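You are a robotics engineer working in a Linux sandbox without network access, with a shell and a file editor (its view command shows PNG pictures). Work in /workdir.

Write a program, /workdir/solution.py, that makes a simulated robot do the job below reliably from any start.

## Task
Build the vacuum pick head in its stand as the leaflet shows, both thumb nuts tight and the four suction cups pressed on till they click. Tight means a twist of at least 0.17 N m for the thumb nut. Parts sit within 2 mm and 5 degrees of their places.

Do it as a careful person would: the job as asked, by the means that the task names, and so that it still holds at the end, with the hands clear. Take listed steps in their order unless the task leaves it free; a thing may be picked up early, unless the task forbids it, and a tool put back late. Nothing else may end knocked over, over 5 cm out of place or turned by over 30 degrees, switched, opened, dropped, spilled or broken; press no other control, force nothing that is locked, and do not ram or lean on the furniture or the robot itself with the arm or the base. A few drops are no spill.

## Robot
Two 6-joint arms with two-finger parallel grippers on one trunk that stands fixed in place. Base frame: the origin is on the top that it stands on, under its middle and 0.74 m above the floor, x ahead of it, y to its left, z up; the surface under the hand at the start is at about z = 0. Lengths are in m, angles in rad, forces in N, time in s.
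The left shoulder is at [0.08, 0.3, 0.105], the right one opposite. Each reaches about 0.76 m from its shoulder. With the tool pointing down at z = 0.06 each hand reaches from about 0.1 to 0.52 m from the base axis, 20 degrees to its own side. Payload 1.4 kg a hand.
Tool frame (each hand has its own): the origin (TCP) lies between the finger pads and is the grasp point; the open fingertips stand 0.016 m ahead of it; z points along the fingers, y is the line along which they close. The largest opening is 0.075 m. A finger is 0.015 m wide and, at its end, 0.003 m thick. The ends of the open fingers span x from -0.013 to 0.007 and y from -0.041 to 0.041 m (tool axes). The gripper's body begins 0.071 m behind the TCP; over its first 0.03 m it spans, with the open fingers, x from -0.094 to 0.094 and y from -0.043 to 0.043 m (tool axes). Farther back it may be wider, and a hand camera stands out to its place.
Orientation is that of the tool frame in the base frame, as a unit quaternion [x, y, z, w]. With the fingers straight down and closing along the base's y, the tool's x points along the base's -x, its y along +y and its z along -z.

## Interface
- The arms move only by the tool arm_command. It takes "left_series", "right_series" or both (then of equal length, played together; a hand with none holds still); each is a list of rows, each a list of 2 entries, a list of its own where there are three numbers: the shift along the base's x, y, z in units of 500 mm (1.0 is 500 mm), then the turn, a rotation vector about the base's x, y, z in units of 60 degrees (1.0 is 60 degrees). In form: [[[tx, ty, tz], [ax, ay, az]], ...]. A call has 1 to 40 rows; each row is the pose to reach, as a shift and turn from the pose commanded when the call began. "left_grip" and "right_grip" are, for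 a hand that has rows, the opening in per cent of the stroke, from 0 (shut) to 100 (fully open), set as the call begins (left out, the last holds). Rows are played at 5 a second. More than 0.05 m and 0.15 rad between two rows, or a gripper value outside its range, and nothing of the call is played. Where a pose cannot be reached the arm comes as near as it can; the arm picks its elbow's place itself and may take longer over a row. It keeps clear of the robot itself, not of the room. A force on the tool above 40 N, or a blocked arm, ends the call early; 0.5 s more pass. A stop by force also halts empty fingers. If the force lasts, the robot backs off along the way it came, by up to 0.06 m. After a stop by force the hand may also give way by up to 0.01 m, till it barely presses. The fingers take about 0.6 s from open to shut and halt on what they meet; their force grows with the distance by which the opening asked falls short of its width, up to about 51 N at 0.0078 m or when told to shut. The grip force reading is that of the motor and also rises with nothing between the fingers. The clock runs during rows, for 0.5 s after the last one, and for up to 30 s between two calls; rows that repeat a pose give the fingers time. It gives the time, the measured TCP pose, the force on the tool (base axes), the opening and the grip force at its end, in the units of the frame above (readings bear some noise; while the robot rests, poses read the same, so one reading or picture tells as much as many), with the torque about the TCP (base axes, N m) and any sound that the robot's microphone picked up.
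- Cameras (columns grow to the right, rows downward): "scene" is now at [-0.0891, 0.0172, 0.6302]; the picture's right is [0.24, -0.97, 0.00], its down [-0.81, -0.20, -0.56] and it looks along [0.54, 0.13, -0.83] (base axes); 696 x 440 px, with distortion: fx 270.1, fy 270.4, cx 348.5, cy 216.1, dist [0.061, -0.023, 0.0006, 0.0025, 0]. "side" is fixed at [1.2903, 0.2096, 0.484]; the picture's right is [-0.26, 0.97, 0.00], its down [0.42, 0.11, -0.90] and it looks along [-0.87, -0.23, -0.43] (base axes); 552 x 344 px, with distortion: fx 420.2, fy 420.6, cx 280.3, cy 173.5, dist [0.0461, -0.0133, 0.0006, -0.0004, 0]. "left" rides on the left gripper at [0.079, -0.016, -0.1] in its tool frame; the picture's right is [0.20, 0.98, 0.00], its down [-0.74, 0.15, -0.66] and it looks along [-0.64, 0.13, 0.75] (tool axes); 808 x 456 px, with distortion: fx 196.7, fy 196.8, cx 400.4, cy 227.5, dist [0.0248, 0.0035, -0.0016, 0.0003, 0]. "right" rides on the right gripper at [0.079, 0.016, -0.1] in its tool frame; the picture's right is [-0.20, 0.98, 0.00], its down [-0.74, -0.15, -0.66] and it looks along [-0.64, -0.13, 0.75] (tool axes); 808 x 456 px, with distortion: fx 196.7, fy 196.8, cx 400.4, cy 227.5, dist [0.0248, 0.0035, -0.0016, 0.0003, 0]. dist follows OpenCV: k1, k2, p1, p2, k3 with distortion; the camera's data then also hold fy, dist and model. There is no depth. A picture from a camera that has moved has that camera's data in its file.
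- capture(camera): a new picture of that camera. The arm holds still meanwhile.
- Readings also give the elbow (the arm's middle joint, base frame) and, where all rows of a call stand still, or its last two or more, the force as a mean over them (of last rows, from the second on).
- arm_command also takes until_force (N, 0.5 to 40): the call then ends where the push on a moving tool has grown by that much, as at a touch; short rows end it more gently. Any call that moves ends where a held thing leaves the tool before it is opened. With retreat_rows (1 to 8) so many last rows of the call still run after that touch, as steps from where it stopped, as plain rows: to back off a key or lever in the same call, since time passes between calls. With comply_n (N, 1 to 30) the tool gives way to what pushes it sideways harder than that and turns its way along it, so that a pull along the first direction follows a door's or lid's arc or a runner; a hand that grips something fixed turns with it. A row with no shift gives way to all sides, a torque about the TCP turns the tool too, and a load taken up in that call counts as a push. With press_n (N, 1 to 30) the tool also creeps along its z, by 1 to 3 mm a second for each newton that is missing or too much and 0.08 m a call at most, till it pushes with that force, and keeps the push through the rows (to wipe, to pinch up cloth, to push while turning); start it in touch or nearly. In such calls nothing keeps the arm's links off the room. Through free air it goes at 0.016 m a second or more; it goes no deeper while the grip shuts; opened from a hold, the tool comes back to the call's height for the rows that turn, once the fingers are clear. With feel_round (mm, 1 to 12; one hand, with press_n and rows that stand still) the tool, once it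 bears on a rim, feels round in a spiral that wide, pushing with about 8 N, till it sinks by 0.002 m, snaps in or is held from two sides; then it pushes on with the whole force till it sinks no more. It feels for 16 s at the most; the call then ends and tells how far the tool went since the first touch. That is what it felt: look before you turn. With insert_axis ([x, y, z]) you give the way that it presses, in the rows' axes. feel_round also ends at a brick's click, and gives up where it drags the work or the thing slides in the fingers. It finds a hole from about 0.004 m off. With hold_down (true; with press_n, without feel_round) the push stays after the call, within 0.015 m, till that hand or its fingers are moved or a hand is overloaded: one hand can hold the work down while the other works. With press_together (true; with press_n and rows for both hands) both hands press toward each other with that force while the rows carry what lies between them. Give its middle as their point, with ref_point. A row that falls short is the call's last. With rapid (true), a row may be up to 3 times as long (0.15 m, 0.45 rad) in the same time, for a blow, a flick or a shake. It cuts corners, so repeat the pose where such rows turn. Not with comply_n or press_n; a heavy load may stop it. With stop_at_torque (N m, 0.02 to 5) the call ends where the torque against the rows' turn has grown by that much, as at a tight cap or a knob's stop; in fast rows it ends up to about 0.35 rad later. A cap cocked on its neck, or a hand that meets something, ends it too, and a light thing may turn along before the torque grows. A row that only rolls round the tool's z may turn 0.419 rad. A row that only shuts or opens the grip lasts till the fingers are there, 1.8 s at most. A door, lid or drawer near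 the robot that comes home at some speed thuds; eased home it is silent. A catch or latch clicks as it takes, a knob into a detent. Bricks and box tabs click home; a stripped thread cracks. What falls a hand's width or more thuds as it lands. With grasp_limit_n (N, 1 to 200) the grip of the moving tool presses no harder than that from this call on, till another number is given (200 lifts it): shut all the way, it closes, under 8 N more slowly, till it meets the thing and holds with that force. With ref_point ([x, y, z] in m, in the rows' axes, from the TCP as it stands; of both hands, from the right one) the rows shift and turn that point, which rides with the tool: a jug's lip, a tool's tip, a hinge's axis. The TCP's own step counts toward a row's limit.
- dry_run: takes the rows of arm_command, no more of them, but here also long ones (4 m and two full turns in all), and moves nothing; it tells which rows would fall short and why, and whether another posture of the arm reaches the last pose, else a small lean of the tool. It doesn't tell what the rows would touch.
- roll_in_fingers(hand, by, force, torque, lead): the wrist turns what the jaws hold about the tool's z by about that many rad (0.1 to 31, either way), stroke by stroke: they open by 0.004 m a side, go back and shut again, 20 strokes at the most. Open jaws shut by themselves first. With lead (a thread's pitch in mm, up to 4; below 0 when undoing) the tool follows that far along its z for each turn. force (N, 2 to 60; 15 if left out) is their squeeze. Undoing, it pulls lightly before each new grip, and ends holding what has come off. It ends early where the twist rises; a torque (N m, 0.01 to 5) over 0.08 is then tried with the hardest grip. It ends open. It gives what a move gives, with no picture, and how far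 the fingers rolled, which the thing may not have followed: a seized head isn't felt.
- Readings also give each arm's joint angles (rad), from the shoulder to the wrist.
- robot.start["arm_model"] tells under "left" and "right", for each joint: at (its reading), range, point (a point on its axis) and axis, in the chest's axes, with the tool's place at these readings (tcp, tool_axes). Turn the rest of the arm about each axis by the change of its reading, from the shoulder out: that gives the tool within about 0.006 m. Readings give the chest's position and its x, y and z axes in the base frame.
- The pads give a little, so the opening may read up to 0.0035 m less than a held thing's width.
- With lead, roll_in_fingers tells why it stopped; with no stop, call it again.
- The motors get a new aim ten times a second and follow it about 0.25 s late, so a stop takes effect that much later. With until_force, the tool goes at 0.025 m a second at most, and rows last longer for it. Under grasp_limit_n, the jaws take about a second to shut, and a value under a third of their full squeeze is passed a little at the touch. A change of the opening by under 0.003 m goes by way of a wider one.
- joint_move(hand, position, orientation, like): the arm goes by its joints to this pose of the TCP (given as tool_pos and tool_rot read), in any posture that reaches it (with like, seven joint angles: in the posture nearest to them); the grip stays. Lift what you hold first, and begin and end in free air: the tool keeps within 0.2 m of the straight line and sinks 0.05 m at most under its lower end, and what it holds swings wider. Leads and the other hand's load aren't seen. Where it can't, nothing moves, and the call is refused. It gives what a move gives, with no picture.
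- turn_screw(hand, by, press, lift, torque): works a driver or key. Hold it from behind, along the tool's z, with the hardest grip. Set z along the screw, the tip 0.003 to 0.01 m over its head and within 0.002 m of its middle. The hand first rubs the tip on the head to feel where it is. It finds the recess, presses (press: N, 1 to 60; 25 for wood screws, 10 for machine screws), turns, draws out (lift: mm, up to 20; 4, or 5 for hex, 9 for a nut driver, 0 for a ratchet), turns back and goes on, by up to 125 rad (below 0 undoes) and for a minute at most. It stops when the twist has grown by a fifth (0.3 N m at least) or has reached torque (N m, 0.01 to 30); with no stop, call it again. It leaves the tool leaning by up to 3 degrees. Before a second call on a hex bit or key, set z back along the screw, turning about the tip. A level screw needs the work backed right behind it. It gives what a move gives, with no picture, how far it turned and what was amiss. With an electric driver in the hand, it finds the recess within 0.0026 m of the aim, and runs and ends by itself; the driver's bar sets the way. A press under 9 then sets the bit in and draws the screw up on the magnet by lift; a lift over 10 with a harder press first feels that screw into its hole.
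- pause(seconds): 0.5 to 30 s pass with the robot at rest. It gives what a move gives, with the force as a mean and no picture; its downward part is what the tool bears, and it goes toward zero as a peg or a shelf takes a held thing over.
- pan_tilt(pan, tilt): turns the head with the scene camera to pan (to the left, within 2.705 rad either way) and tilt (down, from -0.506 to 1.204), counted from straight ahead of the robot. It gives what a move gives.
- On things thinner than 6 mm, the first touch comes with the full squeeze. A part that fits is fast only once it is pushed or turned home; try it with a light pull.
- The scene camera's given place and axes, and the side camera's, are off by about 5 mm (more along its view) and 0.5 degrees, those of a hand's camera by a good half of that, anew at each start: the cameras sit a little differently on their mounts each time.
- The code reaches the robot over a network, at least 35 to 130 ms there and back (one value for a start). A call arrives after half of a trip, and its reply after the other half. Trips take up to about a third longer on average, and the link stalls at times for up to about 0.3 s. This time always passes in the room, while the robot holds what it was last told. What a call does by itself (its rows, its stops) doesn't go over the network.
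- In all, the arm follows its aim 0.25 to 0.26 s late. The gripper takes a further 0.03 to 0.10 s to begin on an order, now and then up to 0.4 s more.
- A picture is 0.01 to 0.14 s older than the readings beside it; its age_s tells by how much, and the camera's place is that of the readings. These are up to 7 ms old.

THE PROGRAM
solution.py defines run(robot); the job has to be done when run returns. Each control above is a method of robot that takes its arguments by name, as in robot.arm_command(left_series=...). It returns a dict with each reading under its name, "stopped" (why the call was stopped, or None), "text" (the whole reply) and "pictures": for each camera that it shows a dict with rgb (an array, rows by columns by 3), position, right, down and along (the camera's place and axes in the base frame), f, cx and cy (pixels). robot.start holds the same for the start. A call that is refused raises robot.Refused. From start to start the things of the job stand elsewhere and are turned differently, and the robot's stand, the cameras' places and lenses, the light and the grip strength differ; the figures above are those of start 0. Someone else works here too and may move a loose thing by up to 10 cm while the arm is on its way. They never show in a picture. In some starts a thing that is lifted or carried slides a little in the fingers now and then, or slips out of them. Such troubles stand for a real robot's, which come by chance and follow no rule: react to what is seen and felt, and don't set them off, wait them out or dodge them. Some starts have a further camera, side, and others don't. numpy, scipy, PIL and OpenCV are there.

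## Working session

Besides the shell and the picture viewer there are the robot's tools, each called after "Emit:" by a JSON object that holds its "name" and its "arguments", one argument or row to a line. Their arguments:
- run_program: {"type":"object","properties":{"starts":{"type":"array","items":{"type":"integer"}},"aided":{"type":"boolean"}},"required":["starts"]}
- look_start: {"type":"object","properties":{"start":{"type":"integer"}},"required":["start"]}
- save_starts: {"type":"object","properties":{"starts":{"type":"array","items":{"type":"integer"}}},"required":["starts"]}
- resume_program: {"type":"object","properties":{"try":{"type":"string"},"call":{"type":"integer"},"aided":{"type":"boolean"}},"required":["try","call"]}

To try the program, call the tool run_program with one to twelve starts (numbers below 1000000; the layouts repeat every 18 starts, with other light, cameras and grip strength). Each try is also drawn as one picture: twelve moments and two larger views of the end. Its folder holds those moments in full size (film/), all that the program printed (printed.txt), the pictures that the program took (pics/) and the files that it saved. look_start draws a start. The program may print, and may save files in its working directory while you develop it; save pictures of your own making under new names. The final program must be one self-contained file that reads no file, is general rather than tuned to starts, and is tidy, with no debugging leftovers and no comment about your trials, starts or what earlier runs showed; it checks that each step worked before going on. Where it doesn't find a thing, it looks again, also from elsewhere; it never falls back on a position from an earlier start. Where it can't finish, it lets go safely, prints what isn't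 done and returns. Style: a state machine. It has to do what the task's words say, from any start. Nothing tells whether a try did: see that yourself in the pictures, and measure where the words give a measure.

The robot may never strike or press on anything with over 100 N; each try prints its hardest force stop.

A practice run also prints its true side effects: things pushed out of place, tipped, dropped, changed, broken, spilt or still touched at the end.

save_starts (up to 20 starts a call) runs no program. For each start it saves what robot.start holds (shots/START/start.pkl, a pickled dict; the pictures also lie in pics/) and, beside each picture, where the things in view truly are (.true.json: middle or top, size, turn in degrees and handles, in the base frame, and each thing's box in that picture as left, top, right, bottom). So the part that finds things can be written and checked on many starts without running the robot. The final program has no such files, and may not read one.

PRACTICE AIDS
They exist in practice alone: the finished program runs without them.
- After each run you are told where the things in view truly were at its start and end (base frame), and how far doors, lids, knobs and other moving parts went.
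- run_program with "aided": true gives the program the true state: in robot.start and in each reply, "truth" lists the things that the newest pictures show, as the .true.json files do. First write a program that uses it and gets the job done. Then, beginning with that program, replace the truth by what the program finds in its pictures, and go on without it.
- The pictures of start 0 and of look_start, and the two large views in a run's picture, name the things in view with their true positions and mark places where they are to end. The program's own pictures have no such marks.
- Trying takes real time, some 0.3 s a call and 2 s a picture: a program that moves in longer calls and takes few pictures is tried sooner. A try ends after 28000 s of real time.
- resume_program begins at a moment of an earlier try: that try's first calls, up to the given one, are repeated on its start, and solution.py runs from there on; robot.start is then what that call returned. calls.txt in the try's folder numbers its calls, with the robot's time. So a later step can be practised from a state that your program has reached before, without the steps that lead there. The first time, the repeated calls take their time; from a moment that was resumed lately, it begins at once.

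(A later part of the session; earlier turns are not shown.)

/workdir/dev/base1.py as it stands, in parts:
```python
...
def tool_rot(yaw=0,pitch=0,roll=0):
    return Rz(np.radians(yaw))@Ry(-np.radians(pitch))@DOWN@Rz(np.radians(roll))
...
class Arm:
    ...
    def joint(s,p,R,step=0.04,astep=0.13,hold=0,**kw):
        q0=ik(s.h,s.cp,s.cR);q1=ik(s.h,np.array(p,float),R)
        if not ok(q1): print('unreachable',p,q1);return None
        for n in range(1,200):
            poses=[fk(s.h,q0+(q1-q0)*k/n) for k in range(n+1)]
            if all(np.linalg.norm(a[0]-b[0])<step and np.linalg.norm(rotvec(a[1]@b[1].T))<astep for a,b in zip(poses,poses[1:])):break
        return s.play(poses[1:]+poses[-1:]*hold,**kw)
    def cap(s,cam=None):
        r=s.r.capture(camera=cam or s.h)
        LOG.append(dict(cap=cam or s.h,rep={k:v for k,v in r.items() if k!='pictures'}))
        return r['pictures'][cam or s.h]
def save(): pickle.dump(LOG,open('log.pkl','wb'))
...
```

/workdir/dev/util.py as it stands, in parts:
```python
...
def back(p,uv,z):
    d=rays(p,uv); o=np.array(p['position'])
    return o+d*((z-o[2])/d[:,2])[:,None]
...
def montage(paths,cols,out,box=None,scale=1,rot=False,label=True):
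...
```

View /workdir/pics/m0.png

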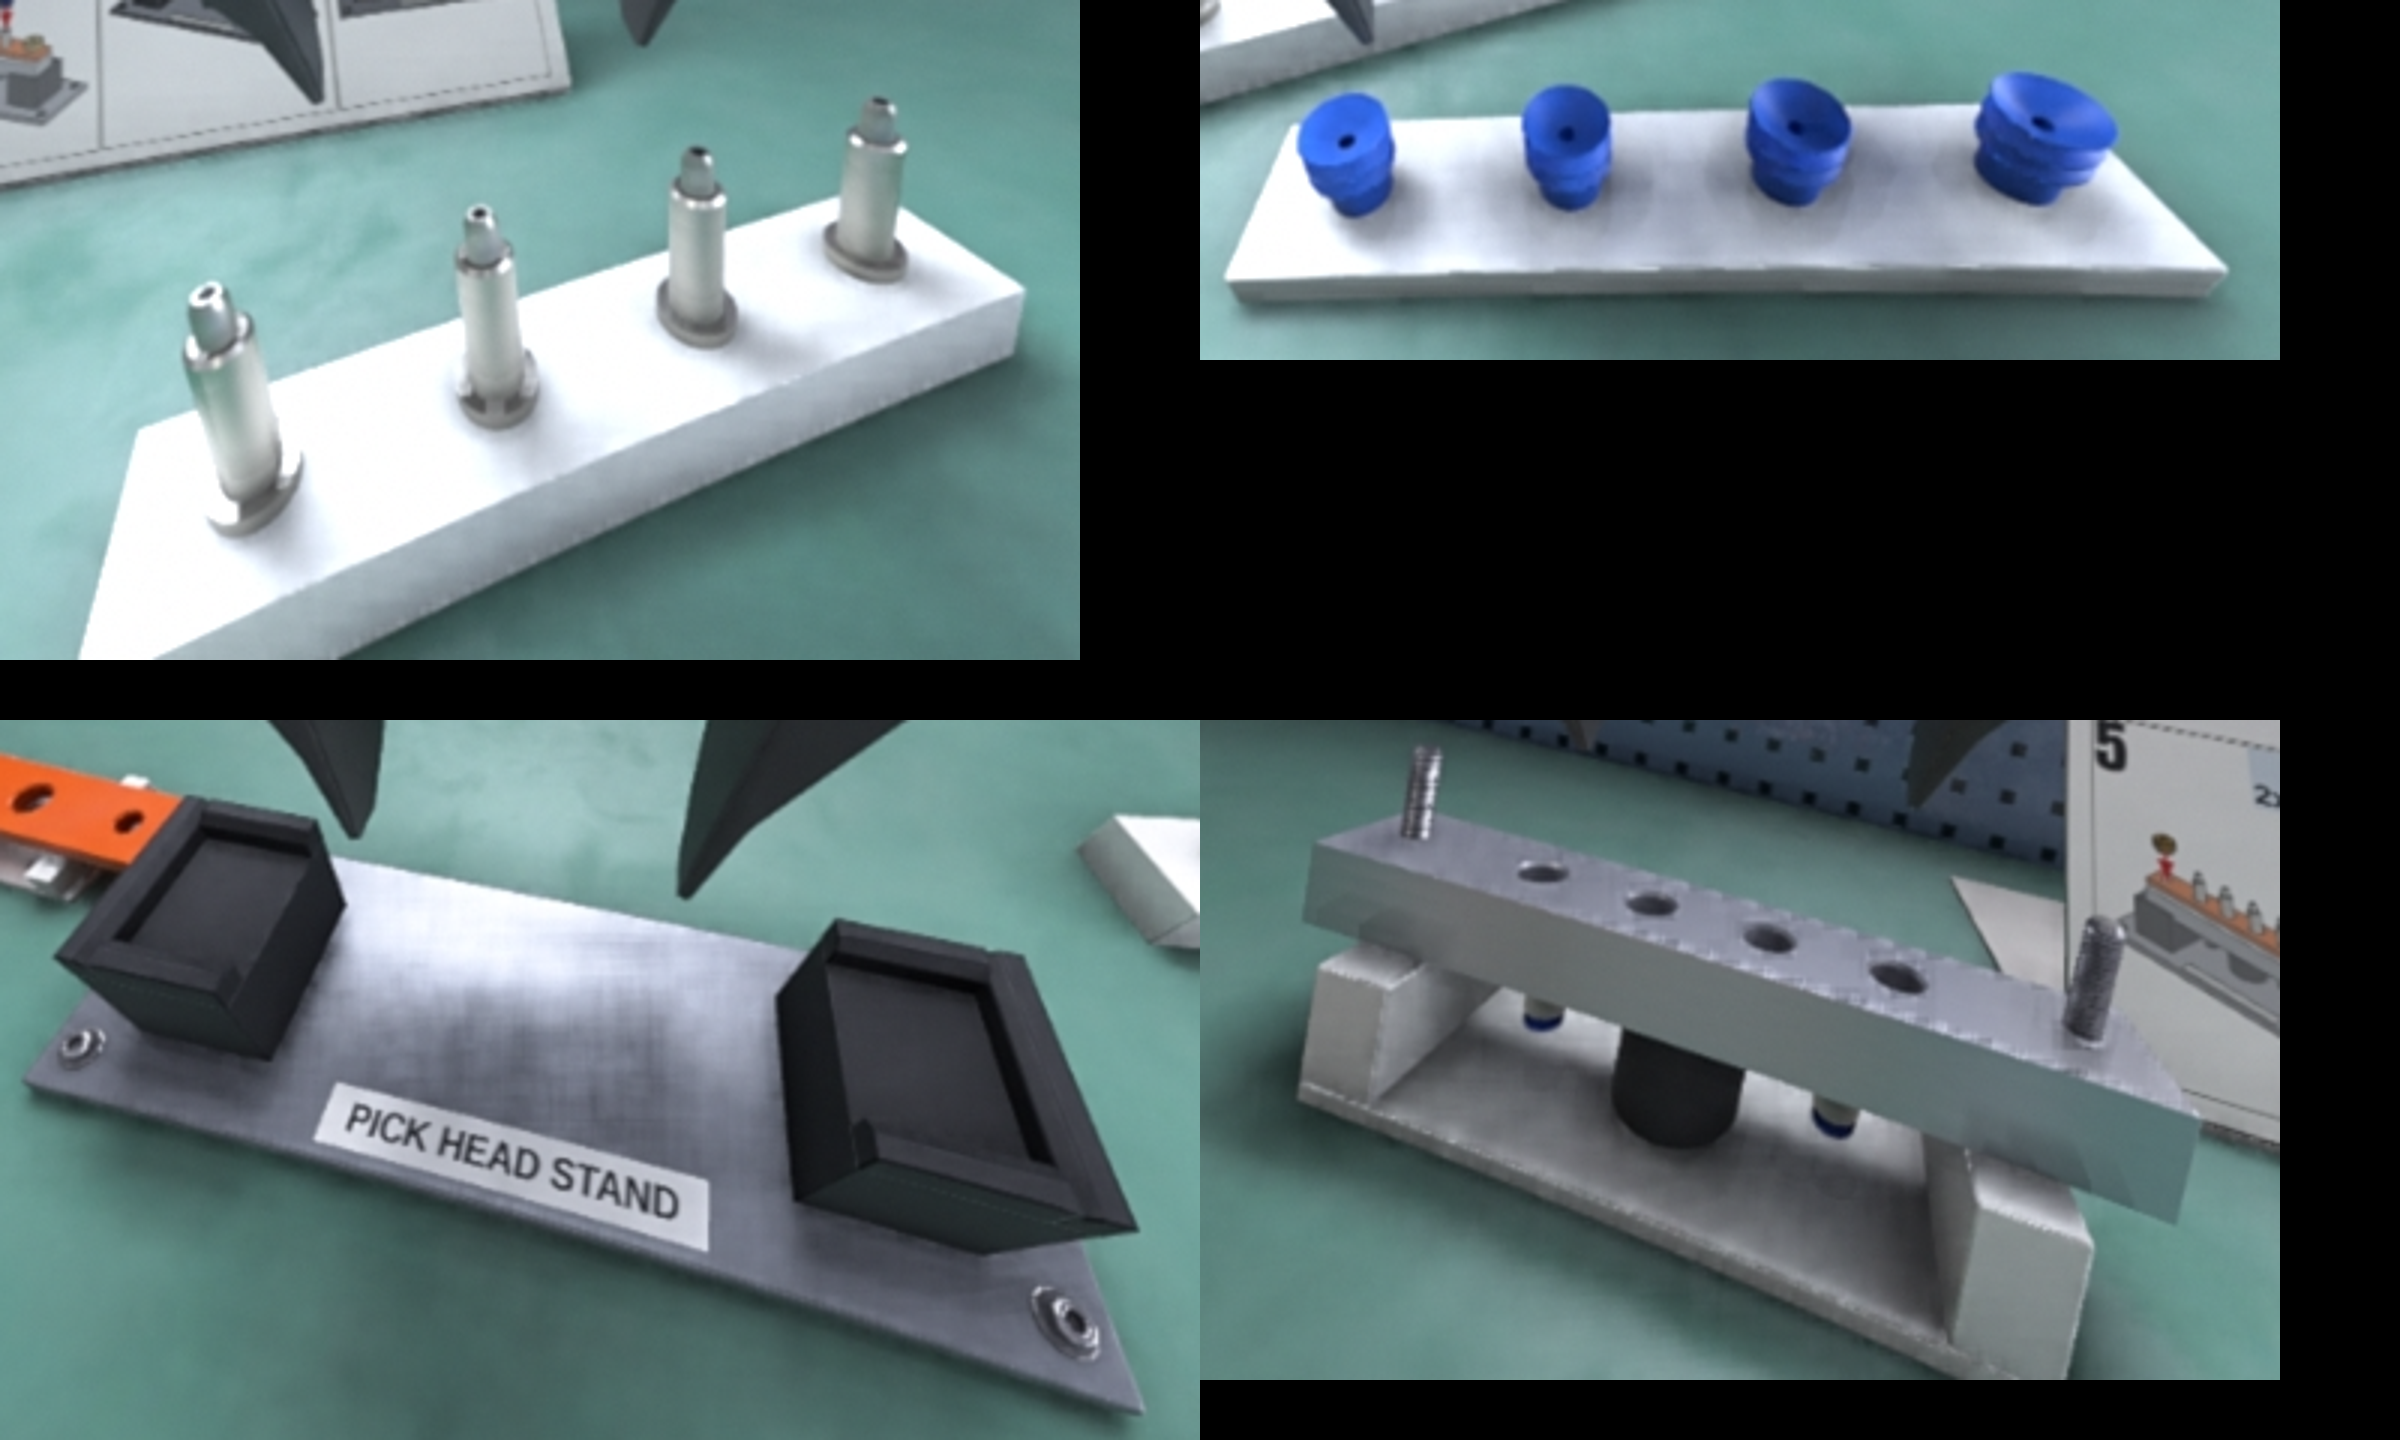

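```bash
cd /workdir/dev; cat > p_geom.py <<'EOF'
import cv2
import numpy as np
from scipy.spatial.transform import Rotation

MM = 0.001
DEG = np.pi / 180
UP = np.array([0.0, 0.0, 1.0])


# ---------------------------------------------------------------- poses

def rot_x(a):
    c, s = np.cos(a), np.sin(a)
    return np.array([[1, 0, 0], [0, c, -s], [0, s, c]])


def rot_y(a):
    c, s = np.cos(a), np.sin(a)
    return np.array([[c, 0, s], [0, 1, 0], [-s, 0, c]])


def rot_z(a):
    c, s = np.cos(a), np.sin(a)
    return np.array([[c, -s, 0], [s, c, 0], [0, 0, 1]])


def rot_of(vector):
    return cv2.Rodrigues(np.array(vector, float))[0]


def vector_of(R):
    return Rotation.from_matrix(R).as_rotvec()


def pose(R=None, p=(0, 0, 0)):
    T = np.eye(4)
    if R is not None:
        T[:3, :3] = R
    T[:3, 3] = p
    return T


def flat_pose(x, y, yaw, z=0.0):
    return pose(rot_z(yaw), (x, y, z))


def small_pose(twist):
    """Pose of a shift (first three numbers) and a rotation vector (last three)."""
    return pose(rot_of(twist[3:]), twist[:3])


def inverse(T):
    return pose(T[:3, :3].T, -T[:3, :3].T @ T[:3, 3])


def apply(T, points):
    return np.asarray(points, float) @ T[:3, :3].T + T[:3, 3]


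def shifted(T, shift):
    return pose(T[:3, :3], T[:3, 3] + shift)


def difference(A, B):
    """Shift and rotation vector, in the outer frame, that take pose B to pose A."""
    return np.r_[A[:3, 3] - B[:3, 3], vector_of(A[:3, :3] @ B[:3, :3].T)]


def yaw_of(T):
    return np.arctan2(T[1, 0], T[0, 0])


def tilt_of(T):
    return np.arccos(np.clip(T[2, 2], -1, 1))


def wrap(angle, period=2 * np.pi):
    return (angle + period / 2) % period - period / 2


def norm(v):
    return float(np.linalg.norm(v))


EOF
cat > p_shape.py <<'EOF'
# ---------------------------------------------------------------- shapes

class Shape:
    """A rigid thing made of boxes and turned bodies; its sizes are given in millimetres."""

    def __init__(self, spacing=3.0):
        self.spacing = spacing * MM
        self.boxes, self.cylinders, self.cones = [], [], []
        self.samples = []           # point, tangent and the normals of the two faces that meet there
        self.table = None

    def line(self, a, b, normal=UP, other=UP):
        a, b = np.array(a, float) * MM, np.array(b, float) * MM
        n = max(1, int(norm(b - a) / self.spacing - 0.27))
        for t in (np.arange(n) + 1) / (n + 1):
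            self.samples.append(np.r_[a + t * (b - a), (b - a) / norm(b - a), normal, other])
        return self

    def box(self, lo, hi, edges="top side foot"):
        lo, hi = np.array(lo, float), np.array(hi, float)
        self.boxes.append((lo * MM, hi * MM))
        axes = np.eye(3)
        for k in range(3):
            i, j = (k + 1) % 3, (k + 2) % 3
            for si in (-1, 1):
                for sj in (-1, 1):
                    a = lo.copy()
                    a[i], a[j] = (hi if si > 0 else lo)[i], (hi if sj > 0 else lo)[j]
                    b = a.copy()
                    b[k] = hi[k]
                    if ("side" if k == 2 else "top" if a[2] == hi[2] else "foot") in edges:
                        self.line(a, b, si * axes[i], sj * axes[j])
        return self

    def ring(self, x, y, z, r, faces=((0, 1), (0, 1))):
        """A level circle; faces holds the (outward, upward) normals of the surfaces that meet in it."""
        n = max(12, int(2 * np.pi * r * MM / self.spacing * 1.5 + 0.27))
        for a in 2 * np.pi * (np.arange(n) + 0.5) / n:
            out = np.array([np.cos(a), np.sin(a), 0])
            self.samples.append(np.r_[(np.array([x, y, z]) + r * out) * MM, np.cross(UP, out),
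                                      faces[0][0] * out + faces[0][1] * UP, faces[1][0] * out + faces[1][1] * UP])
        return self

    def turned(self, x, y, z0, z1, r0, r1=None, rims="top foot"):
        r1 = r0 if r1 is None else r1
        self.cylinders.append(np.array([x, y, z0, z1, min(r0, r1)]) * MM)
        n = max(1, int((z1 - z0) * MM / self.spacing * 1.5 - 0.27))
        for t in (np.arange(n) + 1) / (n + 1):
            self.cones.append([x * MM, y * MM, (z0 + t * (z1 - z0)) * MM, (r0 + t * (r1 - r0)) * MM,
                               (r1 - r0) / (z1 - z0)])
        wall = (z1 - z0, r0 - r1)
        if "top" in rims:
            self.ring(x, y, z1, r1, (wall, (0, 1)))
        if "foot" in rims:
            self.ring(x, y, z0, r0, (wall, (0, -1)))
        return self

    def outline(self, eye):
        """Edge points, their tangents and whether they face an eye at this place (own frame)."""
        if self.table is None:
            self.table = np.array(self.samples).reshape(-1, 12), np.array(self.cones).reshape(-1, 5)
        samples, cones = self.table
        sight = eye - samples[:, :3]
        points, tangents = [samples[:, :3]], [samples[:, 3:6]]
        facing = [np.maximum((sight * samples[:, 6:9]).sum(1), (sight * samples[:, 9:]).sum(1)) > 0]
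        x, y, z, r, slope = cones.T
        cosine = (r + (eye[2] - z) * slope) / np.maximum(np.hypot(eye[0] - x, eye[1] - y), 1e-6)
        for side in (-1, 1):
            a = np.arctan2(eye[1] - y, eye[0] - x) + side * np.arccos(np.clip(cosine, -1, 1))
            points.append(np.c_[x + r * np.cos(a), y + r * np.sin(a), z])
            tangents.append(np.c_[slope * np.cos(a), slope * np.sin(a), np.ones(len(a))])
            facing.append(np.abs(cosine) < 0.95)
        return np.vstack(points), np.vstack(tangents), np.concatenate(facing)

    def hides(self, eye, points, grow):
        """Which points this shape, grown by so much, hides from the eye (own frame)."""
        d = points - eye
        d = np.where(np.abs(d) < 1e-9, 1e-9, d)
        hidden = np.zeros(len(points), bool)
        for lo, hi in self.boxes:
            a, b = (lo - grow - eye) / d, (hi + grow - eye) / d
            hidden |= np.maximum(np.minimum(a, b).max(1), 0) < np.minimum(np.maximum(a, b).min(1), 1)
        flat = (d[:, :2] ** 2).sum(1)
        for x, y, z0, z1, r in self.cylinders:
            o = eye[:2] - (x, y)
            middle = -(d[:, :2] @ o) / flat
            half = np.sqrt(np.maximum(middle ** 2 - (o @ o - (r + grow) ** 2) / flat, 0))
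            a, b = (z0 - grow - eye[2]) / d[:, 2], (z1 + grow - eye[2]) / d[:, 2]
            enter = np.maximum(np.maximum(middle - half, np.minimum(a, b)), 0)
            hidden |= enter < np.minimum(np.minimum(middle + half, np.maximum(a, b)), 1)
        return hidden


EOF
cat > p_view.py <<'EOF'
# ---------------------------------------------------------------- pictures

class View:
    """One picture with its camera."""

    def __init__(self, picture):
        self.rgb = np.ascontiguousarray(np.asarray(picture["rgb"])[:, :, :3]).astype(np.float32)
        self.height, self.width = self.rgb.shape[:2]
        self.focal = np.array([picture["f"], picture.get("fy", picture["f"])], float)
        self.centre = np.array([picture["cx"], picture["cy"]], float)
        self.dist = np.array(picture.get("dist", np.zeros(5)), float)
        axes = np.column_stack([picture["right"], picture["down"], picture["along"]])
        u, _, vt = np.linalg.svd(axes)
        self.told = pose(u @ vt, picture["position"])
        self.blind = np.zeros((self.height, self.width), np.uint8)
        soft = cv2.GaussianBlur(self.rgb, (0, 0), 0.6)
        grey = soft.mean(2, keepdims=True)
        self.colours = np.ascontiguousarray((grey + 1.5 * (soft - grey)) / np.sqrt(3), np.float32)
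        self.maps = {}

    def project(self, points):
        """Pixels of points in the camera's frame."""
        depth = np.maximum(points[..., 2], 1e-3)
        x, y = np.clip(points[..., 0] / depth, -3, 3), np.clip(points[..., 1] / depth, -3, 3)
        k1, k2, p1, p2, k3 = self.dist
        r2 = x * x + y * y
        rim = np.minimum(r2, 1.2 * ((self.width / 2) ** 2 + (self.height / 2) ** 2) / self.focal[0] ** 2)
        radial = 1 + rim * (k1 + rim * (k2 + rim * k3))
        u = x * radial + 2 * p1 * x * y + p2 * (r2 + 2 * x * x)
        v = y * radial + p1 * (r2 + 2 * y * y) + 2 * p2 * x * y
        return np.stack([u, v], -1) * self.focal + self.centre

    def rays(self, pixels):
        """Lines of sight in the camera's frame, one metre deep."""
        K = np.array([[self.focal[0], 0, self.centre[0]], [0, self.focal[1], self.centre[1]], [0, 0, 1]])
        flat = cv2.undistortPoints(np.array(pixels, float).reshape(-1, 1, 2), K, self.dist).reshape(-1, 2)
        return np.c_[flat, np.ones(len(flat))]

    def shows(self, points, border=4):
        uv = self.project(points)
        inside = (points[:, 2] > 0.02) & (uv > border).all(1) & (uv < (self.width - border, self.height - border)).all(1)
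        at = np.where(inside[:, None], uv, 0).round().astype(int)
        return inside & (self.blind[at[:, 1], at[:, 0]] == 0)

    def sample(self, image, pixels):
        pixels = np.asarray(pixels, np.float32)
        return cv2.remap(image, pixels[..., 0], pixels[..., 1], cv2.INTER_LINEAR, borderMode=cv2.BORDER_REPLICATE)

    def edges_across(self, pixels, normals, reach):
        """Offsets and strengths of the four clearest edges along each normal."""
        steps = np.arange(-np.ceil(reach) - 1.5, np.ceil(reach) + 1.6, 0.5)
        line = pixels[:, None] + steps[None, :, None] * normals[:, None]
        along = normals[:, None, ::-1] * (1, -1)
        profile = sum(self.sample(self.colours, line + t * along) for t in (-1, 0, 1)) / 3
        slope = np.linalg.norm(profile[:, 2:] - profile[:, :-2], axis=2)
        slope[:, 1:-1] = (slope[:, :-2] + 2 * slope[:, 1:-1] + slope[:, 2:]) / 4
        left, middle, right = slope[:, :-2], slope[:, 1:-1], slope[:, 2:]
        strength = np.where((middle > left) & (middle >= right), middle, 0)
        offset = steps[2:-2] + 0.25 * (left - right) / np.minimum(left - 2 * middle + right, -1e-6)
        best = np.argsort(-strength, axis=1)[:, :4]
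        return np.take_along_axis(offset, best, 1), np.take_along_axis(strength, best, 1)

    def edge_maps(self, blur):
        """For each of eight directions, how clear an edge with that normal lies near each pixel."""
        if blur not in self.maps:
            gx = cv2.Sobel(self.colours, cv2.CV_32F, 1, 0, scale=1 / 8)
            gy = cv2.Sobel(self.colours, cv2.CV_32F, 0, 1, scale=1 / 8)
            xx, xy, yy = (gx * gx).sum(2), (gx * gy).sum(2), (gy * gy).sum(2)
            size = np.sqrt(xx + yy)
            clear = size ** 2 / (size ** 2 + 30) * size / (cv2.dilate(size, np.ones((5, 5))) + 1e-3)
            angle = np.arctan2(2 * xy, xx - yy)
            layers = [clear * np.maximum(np.cos(angle - k * np.pi / 4), 0) ** 3 for k in range(8)]
            self.maps[blur] = np.stack([cv2.GaussianBlur(m.astype(np.float32), (0, 0), blur) for m in layers])
        return self.maps[blur]


EOF
cat > models.py <<'EOF'
exec(open('/workdir/dev/p_geom.py').read());exec(open('/workdir/dev/p_shape.py').read());exec(open('/workdir/dev/p_view.py').read())
D=dict(
 st_l=135,st_w=45,st_h=6,blk_in=72,blk_out=113,blk_w=26,blk_h=51,floor=43,pk_l=104,pk_w=19,lab_l=50,lab_a=28,lab_b=41,scr_x=125,scr_y=35,scr_r=6,
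 bar_l=103,bar_w=18,bar_h=22,pitch=32,hole_r=6.5,stud_x=88,stud_r=4,stud_h=26,boss_r=15,
 br_in=65,br_base=5,br_w=30,br_l=85,
 pl_l=103,pl_w=15,pl_h=8,pl_r=7,pl_r2=5,
 pr_base=4,pr_x=70,
 sb_l=100,sb_w=20,sb_h=20,fl_r=9,fl_h=3,body_r=6,body_h=35,barb_r=3.7,barb_h=42,
 pb_l=100,pb_w=20,pb_h=10,neck_r=7,neck_h=8,cup_r=10,cup_h=22,cup_hole=2,bel_r=9,bel_h=11,bel_h2=16,
 nut_r=12,nut_z=6,nut_h=16,nut_hole=4,nut_boss=8)
def shapes(D):
    globals().update(D);S={}
    s=Shape().box((-st_l,-st_w,0),(st_l,st_w,st_h),'top foot')
    for k in(-1,1):
        a,b=sorted((k*blk_in,k*blk_out))
        s.box((a,-blk_w,st_h),(b,blk_w,floor),'side foot')
        s.line((k*blk_out,-blk_w,blk_h),(k*blk_out,blk_w,blk_h))
        s.line((k*blk_in,-pk_w,floor),(k*blk_in,pk_w,floor))
        a,b=sorted((k*pk_l,k*blk_out));s.box((a,-blk_w,floor),(b,blk_w,blk_h-1),'')
        for j in(-1,1):
            s.line((k*blk_in,j*blk_w,blk_h),(k*blk_out,j*blk_w,blk_h))
            a,b=sorted((k*blk_in,k*blk_out));c,d=sorted((j*(pk_w+2),j*blk_w));s.box((a,c,floor),(b,d,blk_h),'')
            s.ring(k*scr_x,j*scr_y,st_h+1,scr_r)
        s.line((k*lab_l,-lab_a,st_h),(k*lab_l,-lab_b,st_h))
    s.line((-lab_l,-lab_a,st_h),(lab_l,-lab_a,st_h)).line((-lab_l,-lab_b,st_h),(lab_l,-lab_b,st_h))
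    S['stand']=s
    s=Shape().box((-bar_l,-bar_w,0),(bar_l,bar_w,bar_h))
    for k in(-1.5,-.5,.5,1.5): s.ring(k*pitch,0,bar_h,hole_r)
    for k in(-1,1): s.turned(k*stud_x,0,bar_h,bar_h+stud_h,stud_r,rims='top')
    s.turned(0,0,-26,0,boss_r,rims='foot');S['bar']=s
    s=Shape().box((-br_l,-br_w,0),(br_l,br_w,br_base),'top foot')
    s.box((-br_l,-br_w,br_base),(-br_in,br_w,34),'top side').box((br_in,-br_w,br_base),(br_l,br_w,34),'top side');S['bar rest']=s
    s=Shape().box((-pl_l,-pl_w,0),(pl_l,pl_w,pl_h))
    for k in(-1.5,-.5,.5,1.5): s.ring(k*pitch,0,pl_h,pl_r)
    for k in(-1,1): s.ring(k*stud_x,0,pl_h,pl_r2)
    S['plate']=s
    s=Shape().box((-75,-25,0),(75,25,pr_base),'top foot').box((-75,-25,pr_base),(-pr_x+5,25,14),'top').box((pr_x-5,-25,pr_base),(75,25,14),'top');S['plate rest']=s
    S['block']=Shape().box((-sb_l,-sb_w,0),(sb_l,sb_w,sb_h))
    S['stem']=Shape(2).turned(0,0,0,fl_h,fl_r).turned(0,0,fl_h,body_h,body_r,rims='top').turned(0,0,body_h,barb_h,barb_r,rims='').ring(0,0,45,1.6)
    S['board']=Shape().box((-pb_l,-pb_w,0),(pb_l,pb_w,pb_h))
    S['cup']=Shape(2).turned(0,0,0,neck_h,neck_r,rims='foot').turned(0,0,cup_h-1,cup_h,cup_r,rims='top').turned(0,0,bel_h-.5,bel_h+.5,bel_r,rims='foot').turned(0,0,bel_h,cup_h-1,bel_r-.5,rims='')
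    S['nut']=Shape(2).turned(0,0,nut_z,nut_h,nut_r).ring(0,0,nut_h,nut_hole).turned(0,0,0,nut_z,nut_boss,rims='foot')
    return S
def groups(truth,stand):
    """name -> (flat pose params, [(shape, local pose)])"""
    G={'stand':(np.array(stand,float),[('stand',pose())])};n=0
    for t in truth:
        x=np.array([t['centre'][0],t['centre'][1],t['yaw']*DEG])
        if t['name']=='vacuum bar': G['bar']=(x,[('bar',pose(p=(0,0,.034))),('bar rest',pose())])
        if t['name']=='keeper plate': G['plate']=(x,[('plate',pose(p=(0,0,.014))),('plate rest',pose())])
        if t['name']=='stem block': G['block']=(x,[('block',pose())]+[('stem',pose(p=(k*.05,0,.02))) for k in(-1.5,-.5,.5,1.5)])
        if t['name']=='peg board': G['board']=(x,[('board',pose())]+[('cup',pose(p=(k*.05,0,.01))) for k in(-1.5,-.5,.5,1.5)])
        if t['name']=='thumb nut': G['nut%d'%n]=(x,[('nut',pose())]);n+=1
    return G
EOF
python3 -c "
from util import *
import glob
# gripper masks from the start pictures
for h in ['left','right']:
    ims=np.array([np.array(Image.open(f'../shots/{s}/pics/000_{h}.png').convert('RGB')) for s in range(18)]).astype(float)
    Image.fromarray(np.clip(np.median(ims,0)*1.5,0,255).astype(np.uint8)).save(f'../pics/med_{h}.png')
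montage(['../pics/med_left.png','../pics/med_right.png'],2,'../pics/m0.png',box=(200,150,600,456),scale=2.5)
"
```

```text
(no output)
```

View /workdir/pics/m0.png

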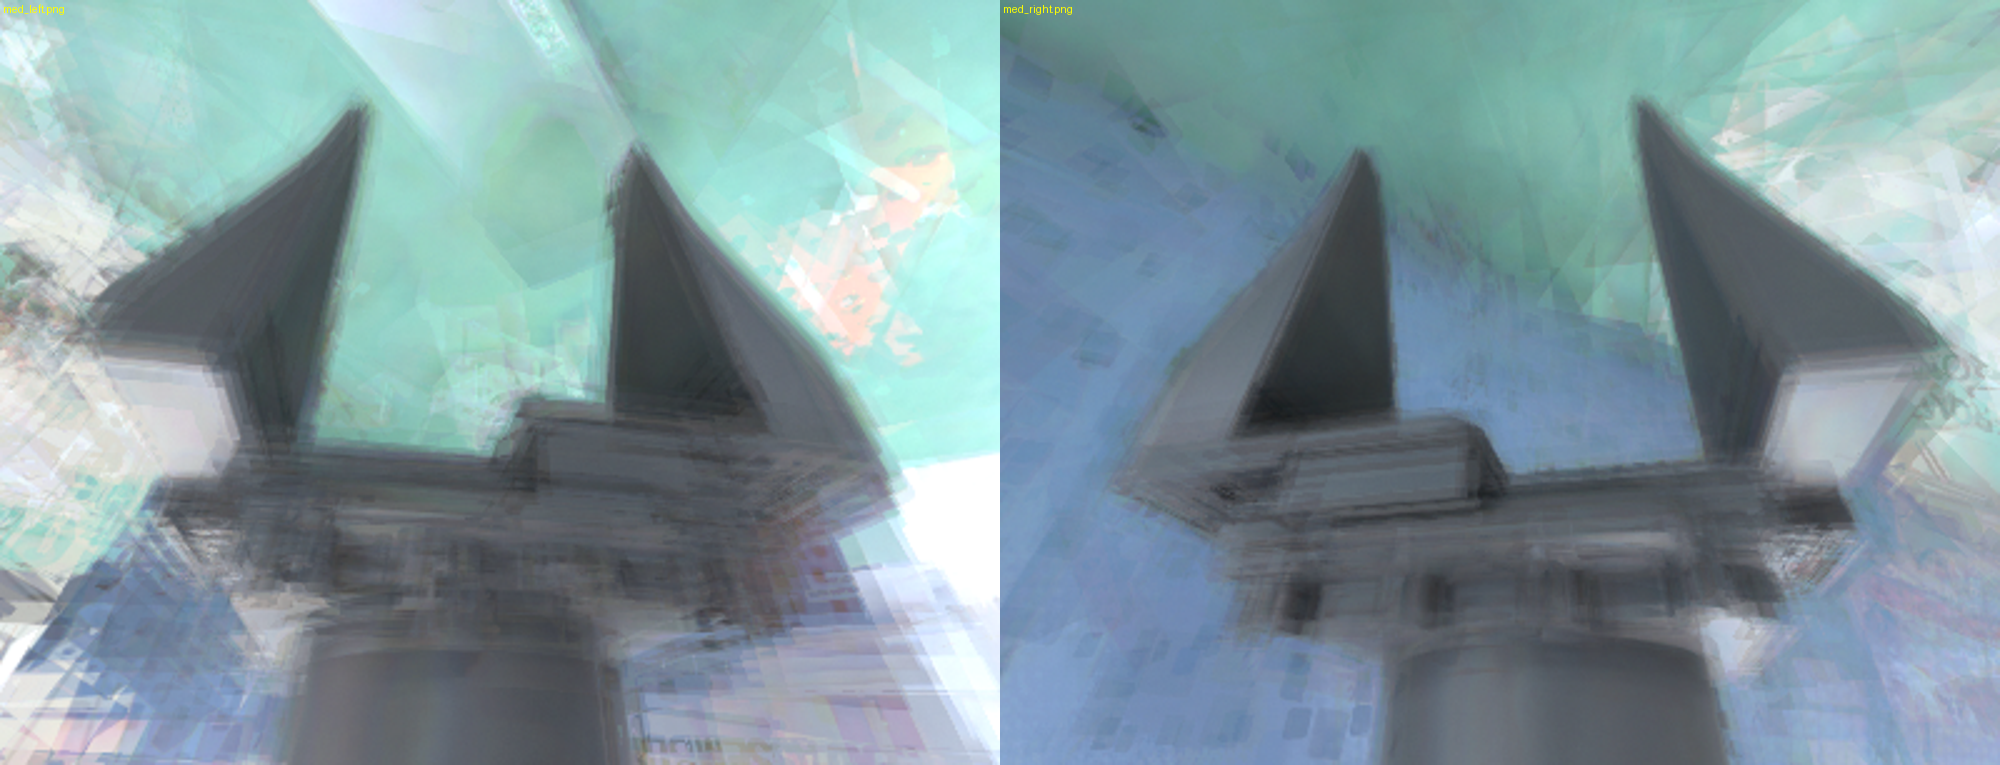

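```bash
cd /workdir && cat dev/base1.py > solution.py; cat >> solution.py <<'EOF'
def run(robot):
    t0=time.time()
    a=Arm(robot,'right');b=Arm(robot,'left')
    T={}
    for t in robot.start['truth']['things'] if isinstance(robot.start['truth'],dict) else robot.start['truth']: T.setdefault(t['name'],[]).append(t)
    print(T.keys())
    def c(n,i=0): return np.array(T[n][i]['centre'])
    def go(arm,p,yaw,pitch):
        if arm.joint(np.array(p),tool_rot(yaw,pitch),hold=3,quiet=True): arm.cap()
    b.joint([0.3,0.5,0.13],tool_rot(40,0),quiet=True)
    for g in (100,60,30,0):
        b.line(grip=g,hold=5,quiet=True);b.cap()
    b.line(grip=100,quiet=True)
    # side views of the left gripper
    b.joint([0.3,0.04,0.14],tool_rot(0,0),quiet=True)
    go(a,[0.29,-0.1,0.19],90,50)
    b.line(grip=0,hold=5,quiet=True);a.cap()
    b.line(R=tool_rot(-90,0),hold=3,quiet=True);a.cap()
    b.line(grip=100,hold=5,quiet=True);a.cap()
    b.joint([0.3,0.3,0.15],tool_rot(0,10),quiet=True)
    s=c('stem block');p=c('peg board') if 'peg board' in T else s-[0.1,0,0]
    go(a,[s[0],s[1],0.12],0,10)
    go(a,[s[0]+.02,s[1],0.09],0,35)
    go(a,[s[0],s[1]+0.05,0.095],70,10)
    go(a,[p[0],p[1],0.1],0,5)
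    go(a,[p[0]+.01,p[1],0.055],10,25)
    go(a,[p[0],p[1]+0.03,0.07],80,15)
    go(a,[0.2,0.02,0.1],80,15)
    go(a,[0.22,0.05,0.1],30,25)
    a.joint([0.3,-0.25,0.15],tool_rot(20,10),quiet=True)
    s=c('vacuum bar');p=c('keeper plate')
    go(b,[s[0],s[1],0.11],0,10)
    go(b,[s[0]+.02,s[1],0.105],0,40)
    go(b,[s[0],s[1],0.11],-80,5)
    go(b,[s[0],s[1],0.11],80,5)
    go(b,[p[0]+.03,p[1],0.09],10,0)
    go(b,[p[0]+.03,p[1],0.06],-70,0)
    b.line([0.25,0.25,0.13],quiet=True)
    go(b,[0.21,0.1,0.1],-90,15)
    go(b,[0.21,0.07,0.09],-20,10)
    go(b,[0.23,0.07,0.09],-10,35)
    print('real',time.time()-t0,b.last['time'])
    save()
EOF
```

```text
(no output)
```

Emit:
{"name": "run_program", "arguments": {
  "starts": [9,13,14],
  "aided": true
}}

```text
start 9: the program ran to its end; ended at 86 s after 56 calls; force stops 0; side effects: none; picture: runs/006_start9/film.png
truly, at the start (base frame, m): vacuum bar middle [0.377, 0.284, 0.045], turned -91.0 degrees; keeper plate middle [0.233, 0.31, 0.018], turned -93.0 degrees; cup stem middle [0.298, -0.146, 0.036], turned -81.0 degrees; cup stem middle [0.306, -0.196, 0.036], turned -81.0 degrees; cup stem middle [0.315, -0.245, 0.036], turned -81.0 degrees; cup stem middle [0.323, -0.294, 0.036], turned -81.0 degrees; suction cup middle [0.23, -0.203, 0.021], turned -101.0 degrees; suction cup middle [0.221, -0.252, 0.021], turned -101.0 degrees; suction cup middle [0.211, -0.301, 0.021], turned -101.0 degrees; suction cup middle [0.202, -0.35, 0.021], turned -101.0 degrees; thumb nut middle [0.136, -0.106, 0.008], turned 31.0 degrees; thumb nut middle [0.03, -0.183, 0.008], turned 2.0 degrees; bar rest middle [0.377, 0.284, 0.017], turned -91.0 degrees; stem block middle [0.31, -0.22, 0.01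], turned -81.0 degrees; plate rest middle [0.233, 0.31, 0.007], turned -93.0 degrees; peg board middle [0.216, -0.277, 0.008], turned -101.0 degrees
truly, at the end (base frame, m): vacuum bar middle [0.377, 0.284, 0.045], turned -91.0 degrees; keeper plate middle [0.233, 0.31, 0.018], turned -93.0 degrees; cup stem middle [0.298, -0.146, 0.036], turned -81.0 degrees; cup stem middle [0.306, -0.196, 0.036], turned -81.0 degrees; cup stem middle [0.315, -0.245, 0.036], turned -81.0 degrees; cup stem middle [0.323, -0.294, 0.036], turned -81.0 degrees; suction cup middle [0.23, -0.203, 0.021], turned -101.0 degrees; suction cup middle [0.221, -0.252, 0.021], turned -101.0 degrees; suction cup middle [0.211, -0.301, 0.021], turned -101.0 degrees; suction cup middle [0.202, -0.35, 0.021], turned -101.0 degrees; thumb nut middle [0.136, -0.106, 0.008], turned 31.0 degrees; thumb nut middle [0.03, -0.183, 0.008], turned 2.0 degrees; stem block middle [0.31, -0.22, 0.01], turned -81.0 degrees; peg board middle [0.216, -0.277, 0.008], turned -101.0 degrees; plate rest middle [0.233, 0.31, 0.007], turned -93.0 degrees; bar rest middle [0.377, 0.284, 0.017], turned -91.0 degrees
dict_keys(['vacuum bar', 'keeper plate', 'cup stem', 'suction cup', 'thumb nut', 'bar rest', 'stem block', 'plate rest', 'peg board'])
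real 98.02036190032959 85.6

start 13: the program ran to its end; ended at 87 s after 56 calls; force stops 0; side effects: none; picture: runs/006_start13/film.png
truly, at the start (base frame, m): vacuum bar middle [0.364, 0.275, 0.045], turned -92.0 degrees; keeper plate middle [0.203, 0.397, 0.018], turned -77.0 degrees; cup stem middle [0.344, -0.183, 0.036], turned -104.0 degrees; cup stem middle [0.332, -0.231, 0.036], turned -104.0 degrees; cup stem middle [0.319, -0.28, 0.036], turned -104.0 degrees; cup stem middle [0.307, -0.328, 0.036], turned -104.0 degrees; suction cup middle [0.232, -0.136, 0.021], turned -94.0 degrees; suction cup middle [0.228, -0.185, 0.021], turned -94.0 degrees; suction cup middle [0.224, -0.235, 0.021], turned -94.0 degrees; suction cup middle [0.22, -0.285, 0.021], turned -94.0 degrees; thumb nut middle [0.097, -0.138, 0.008], turned 13.0 degrees; thumb nut middle [0.031, -0.143, 0.008], turned 9.0 degrees; bar rest middle [0.364, 0.275, 0.017], turned -92.0 degrees; stem block middle [0.325, -0.255, 0.01], turned -104.0 degrees; peg board middle [0.226, -0.21, 0.008], turned -94.0 degrees; plate rest middle [0.203, 0.397, 0.007], turned -77.0 degrees
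truly, at the end (base frame, m): vacuum bar middle [0.364, 0.275, 0.045], turned -92.0 degrees; keeper plate middle [0.203, 0.397, 0.018], turned -77.0 degrees; cup stem middle [0.344, -0.183, 0.036], turned -104.0 degrees; cup stem middle [0.332, -0.231, 0.036], turned -104.0 degrees; cup stem middle [0.319, -0.28, 0.036], turned -104.0 degrees; cup stem middle [0.307, -0.328, 0.036], turned -104.0 degrees; suction cup middle [0.232, -0.136, 0.021], turned -94.0 degrees; suction cup middle [0.228, -0.185, 0.021], turned -94.0 degrees; suction cup middle [0.224, -0.235, 0.021], turned -94.0 degrees; suction cup middle [0.22, -0.285, 0.021], turned -94.0 degrees; thumb nut middle [0.097, -0.138, 0.008], turned 13.0 degrees; thumb nut middle [0.031, -0.143, 0.008], turned 9.0 degrees; stem block middle [0.325, -0.255, 0.01], turned -104.0 degrees; peg board middle [0.226, -0.21, 0.008], turned -94.0 degrees; bar rest middle [0.364, 0.275, 0.017], turned -92.0 degrees; leaflet middle [0.554, -0.001, 0.133], turned -91.0 degrees
dict_keys(['vacuum bar', 'keeper plate', 'cup stem', 'suction cup', 'thumb nut', 'bar rest', 'stem block', 'peg board', 'plate rest'])
real 100.7776186466217 87.1

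start 14: the program ran to its end; ended at 86 s after 56 calls; force stops 0; side effects: none; picture: runs/006_start14/film.png
truly, at the start (base frame, m): vacuum bar middle [0.347, 0.26, 0.045], turned -65.0 degrees; keeper plate middle [0.162, 0.366, 0.018], turned -96.0 degrees; cup stem middle [0.345, -0.126, 0.036], turned -74.0 degrees; cup stem middle [0.359, -0.174, 0.036], turned -74.0 degrees; cup stem middle [0.373, -0.222, 0.036], turned -74.0 degrees; cup stem middle [0.387, -0.27, 0.036], turned -74.0 degrees; suction cup middle [0.264, -0.13, 0.021], turned -96.0 degrees; suction cup middle [0.259, -0.179, 0.021], turned -96.0 degrees; suction cup middle [0.255, -0.229, 0.021], turned -96.0 degrees; suction cup middle [0.25, -0.279, 0.021], turned -96.0 degrees; thumb nut middle [0.085, -0.177, 0.008], turned 4.0 degrees; thumb nut middle [0.169, -0.29, 0.008], turned 1.0 degrees; bar rest middle [0.347, 0.26, 0.017], turned -65.0 degrees; stem block middle [0.366, -0.198, 0.01], turned -74.0 degrees; peg board middle [0.257, -0.204, 0.008], turned -96.0 degrees; plate rest middle [0.162, 0.366, 0.007], turned -96.0 degrees
truly, at the end (base frame, m): vacuum bar middle [0.347, 0.26, 0.045], turned -65.0 degrees; keeper plate middle [0.162, 0.366, 0.018], turned -96.0 degrees; cup stem middle [0.345, -0.126, 0.036], turned -74.0 degrees; cup stem middle [0.359, -0.174, 0.036], turned -74.0 degrees; cup stem middle [0.373, -0.222, 0.036], turned -74.0 degrees; cup stem middle [0.387, -0.27, 0.036], turned -74.0 degrees; suction cup middle [0.264, -0.13, 0.021], turned -96.0 degrees; suction cup middle [0.259, -0.179, 0.021], turned -96.0 degrees; suction cup middle [0.255, -0.229, 0.021], turned -96.0 degrees; suction cup middle [0.25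, -0.279, 0.021], turned -96.0 degrees; thumb nut middle [0.085, -0.177, 0.008], turned 4.0 degrees; thumb nut middle [0.169, -0.29, 0.008], turned 1.0 degrees; peg board middle [0.257, -0.204, 0.008], turned -96.0 degrees; stem block middle [0.366, -0.198, 0.01], turned -74.0 degrees; bar rest middle [0.347, 0.26, 0.017], turned -65.0 degrees; plate rest middle [0.162, 0.366, 0.007], turned -96.0 degrees
dict_keys(['vacuum bar', 'keeper plate', 'cup stem', 'suction cup', 'thumb nut', 'bar rest', 'stem block', 'peg board', 'plate rest'])
real 97.29628705978394 85.9
```

```bash
cd /workdir; ls runs
```

```text
002_start9
003_start9
004_start9
005_start9
006_start13
006_start14
006_start9
```

```bash
cd /workdir/dev; python3 -c "
from util import *
import glob
f=sorted(glob.glob('../runs/006_start13/pics/*.png'))[4:]
print([os.path.basename(x) for x in f])
g=[]
for x in f[:8]:
    im=np.array(Image.open(x).convert('RGB')).astype(float); im=255*(im/255)**0.6; g.append(im.astype(np.uint8))
montage(g[:4],2,'../pics/m0.png',box=(240,160,600,380),scale=2.5)
montage(g[4:],2,'../pics/m1.png',box=(150,0,650,380),scale=1.8,rot=True)
"
```

```text
['003_left.png', '006_left.png', '008_left.png', '010_left.png', '016_right.png', '018_right.png', '021_right.png', '023_right.png', '027_right.png', '029_right.png', '032_right.png', '034_right.png', '037_right.png', '039_right.png', '042_right.png', '044_right.png', '048_left.png', '050_left.png', '053_left.png', '056_left.png', '058_left.png', '061_left.png', '064_left.png', '067_left.png', '069_left.png']
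```

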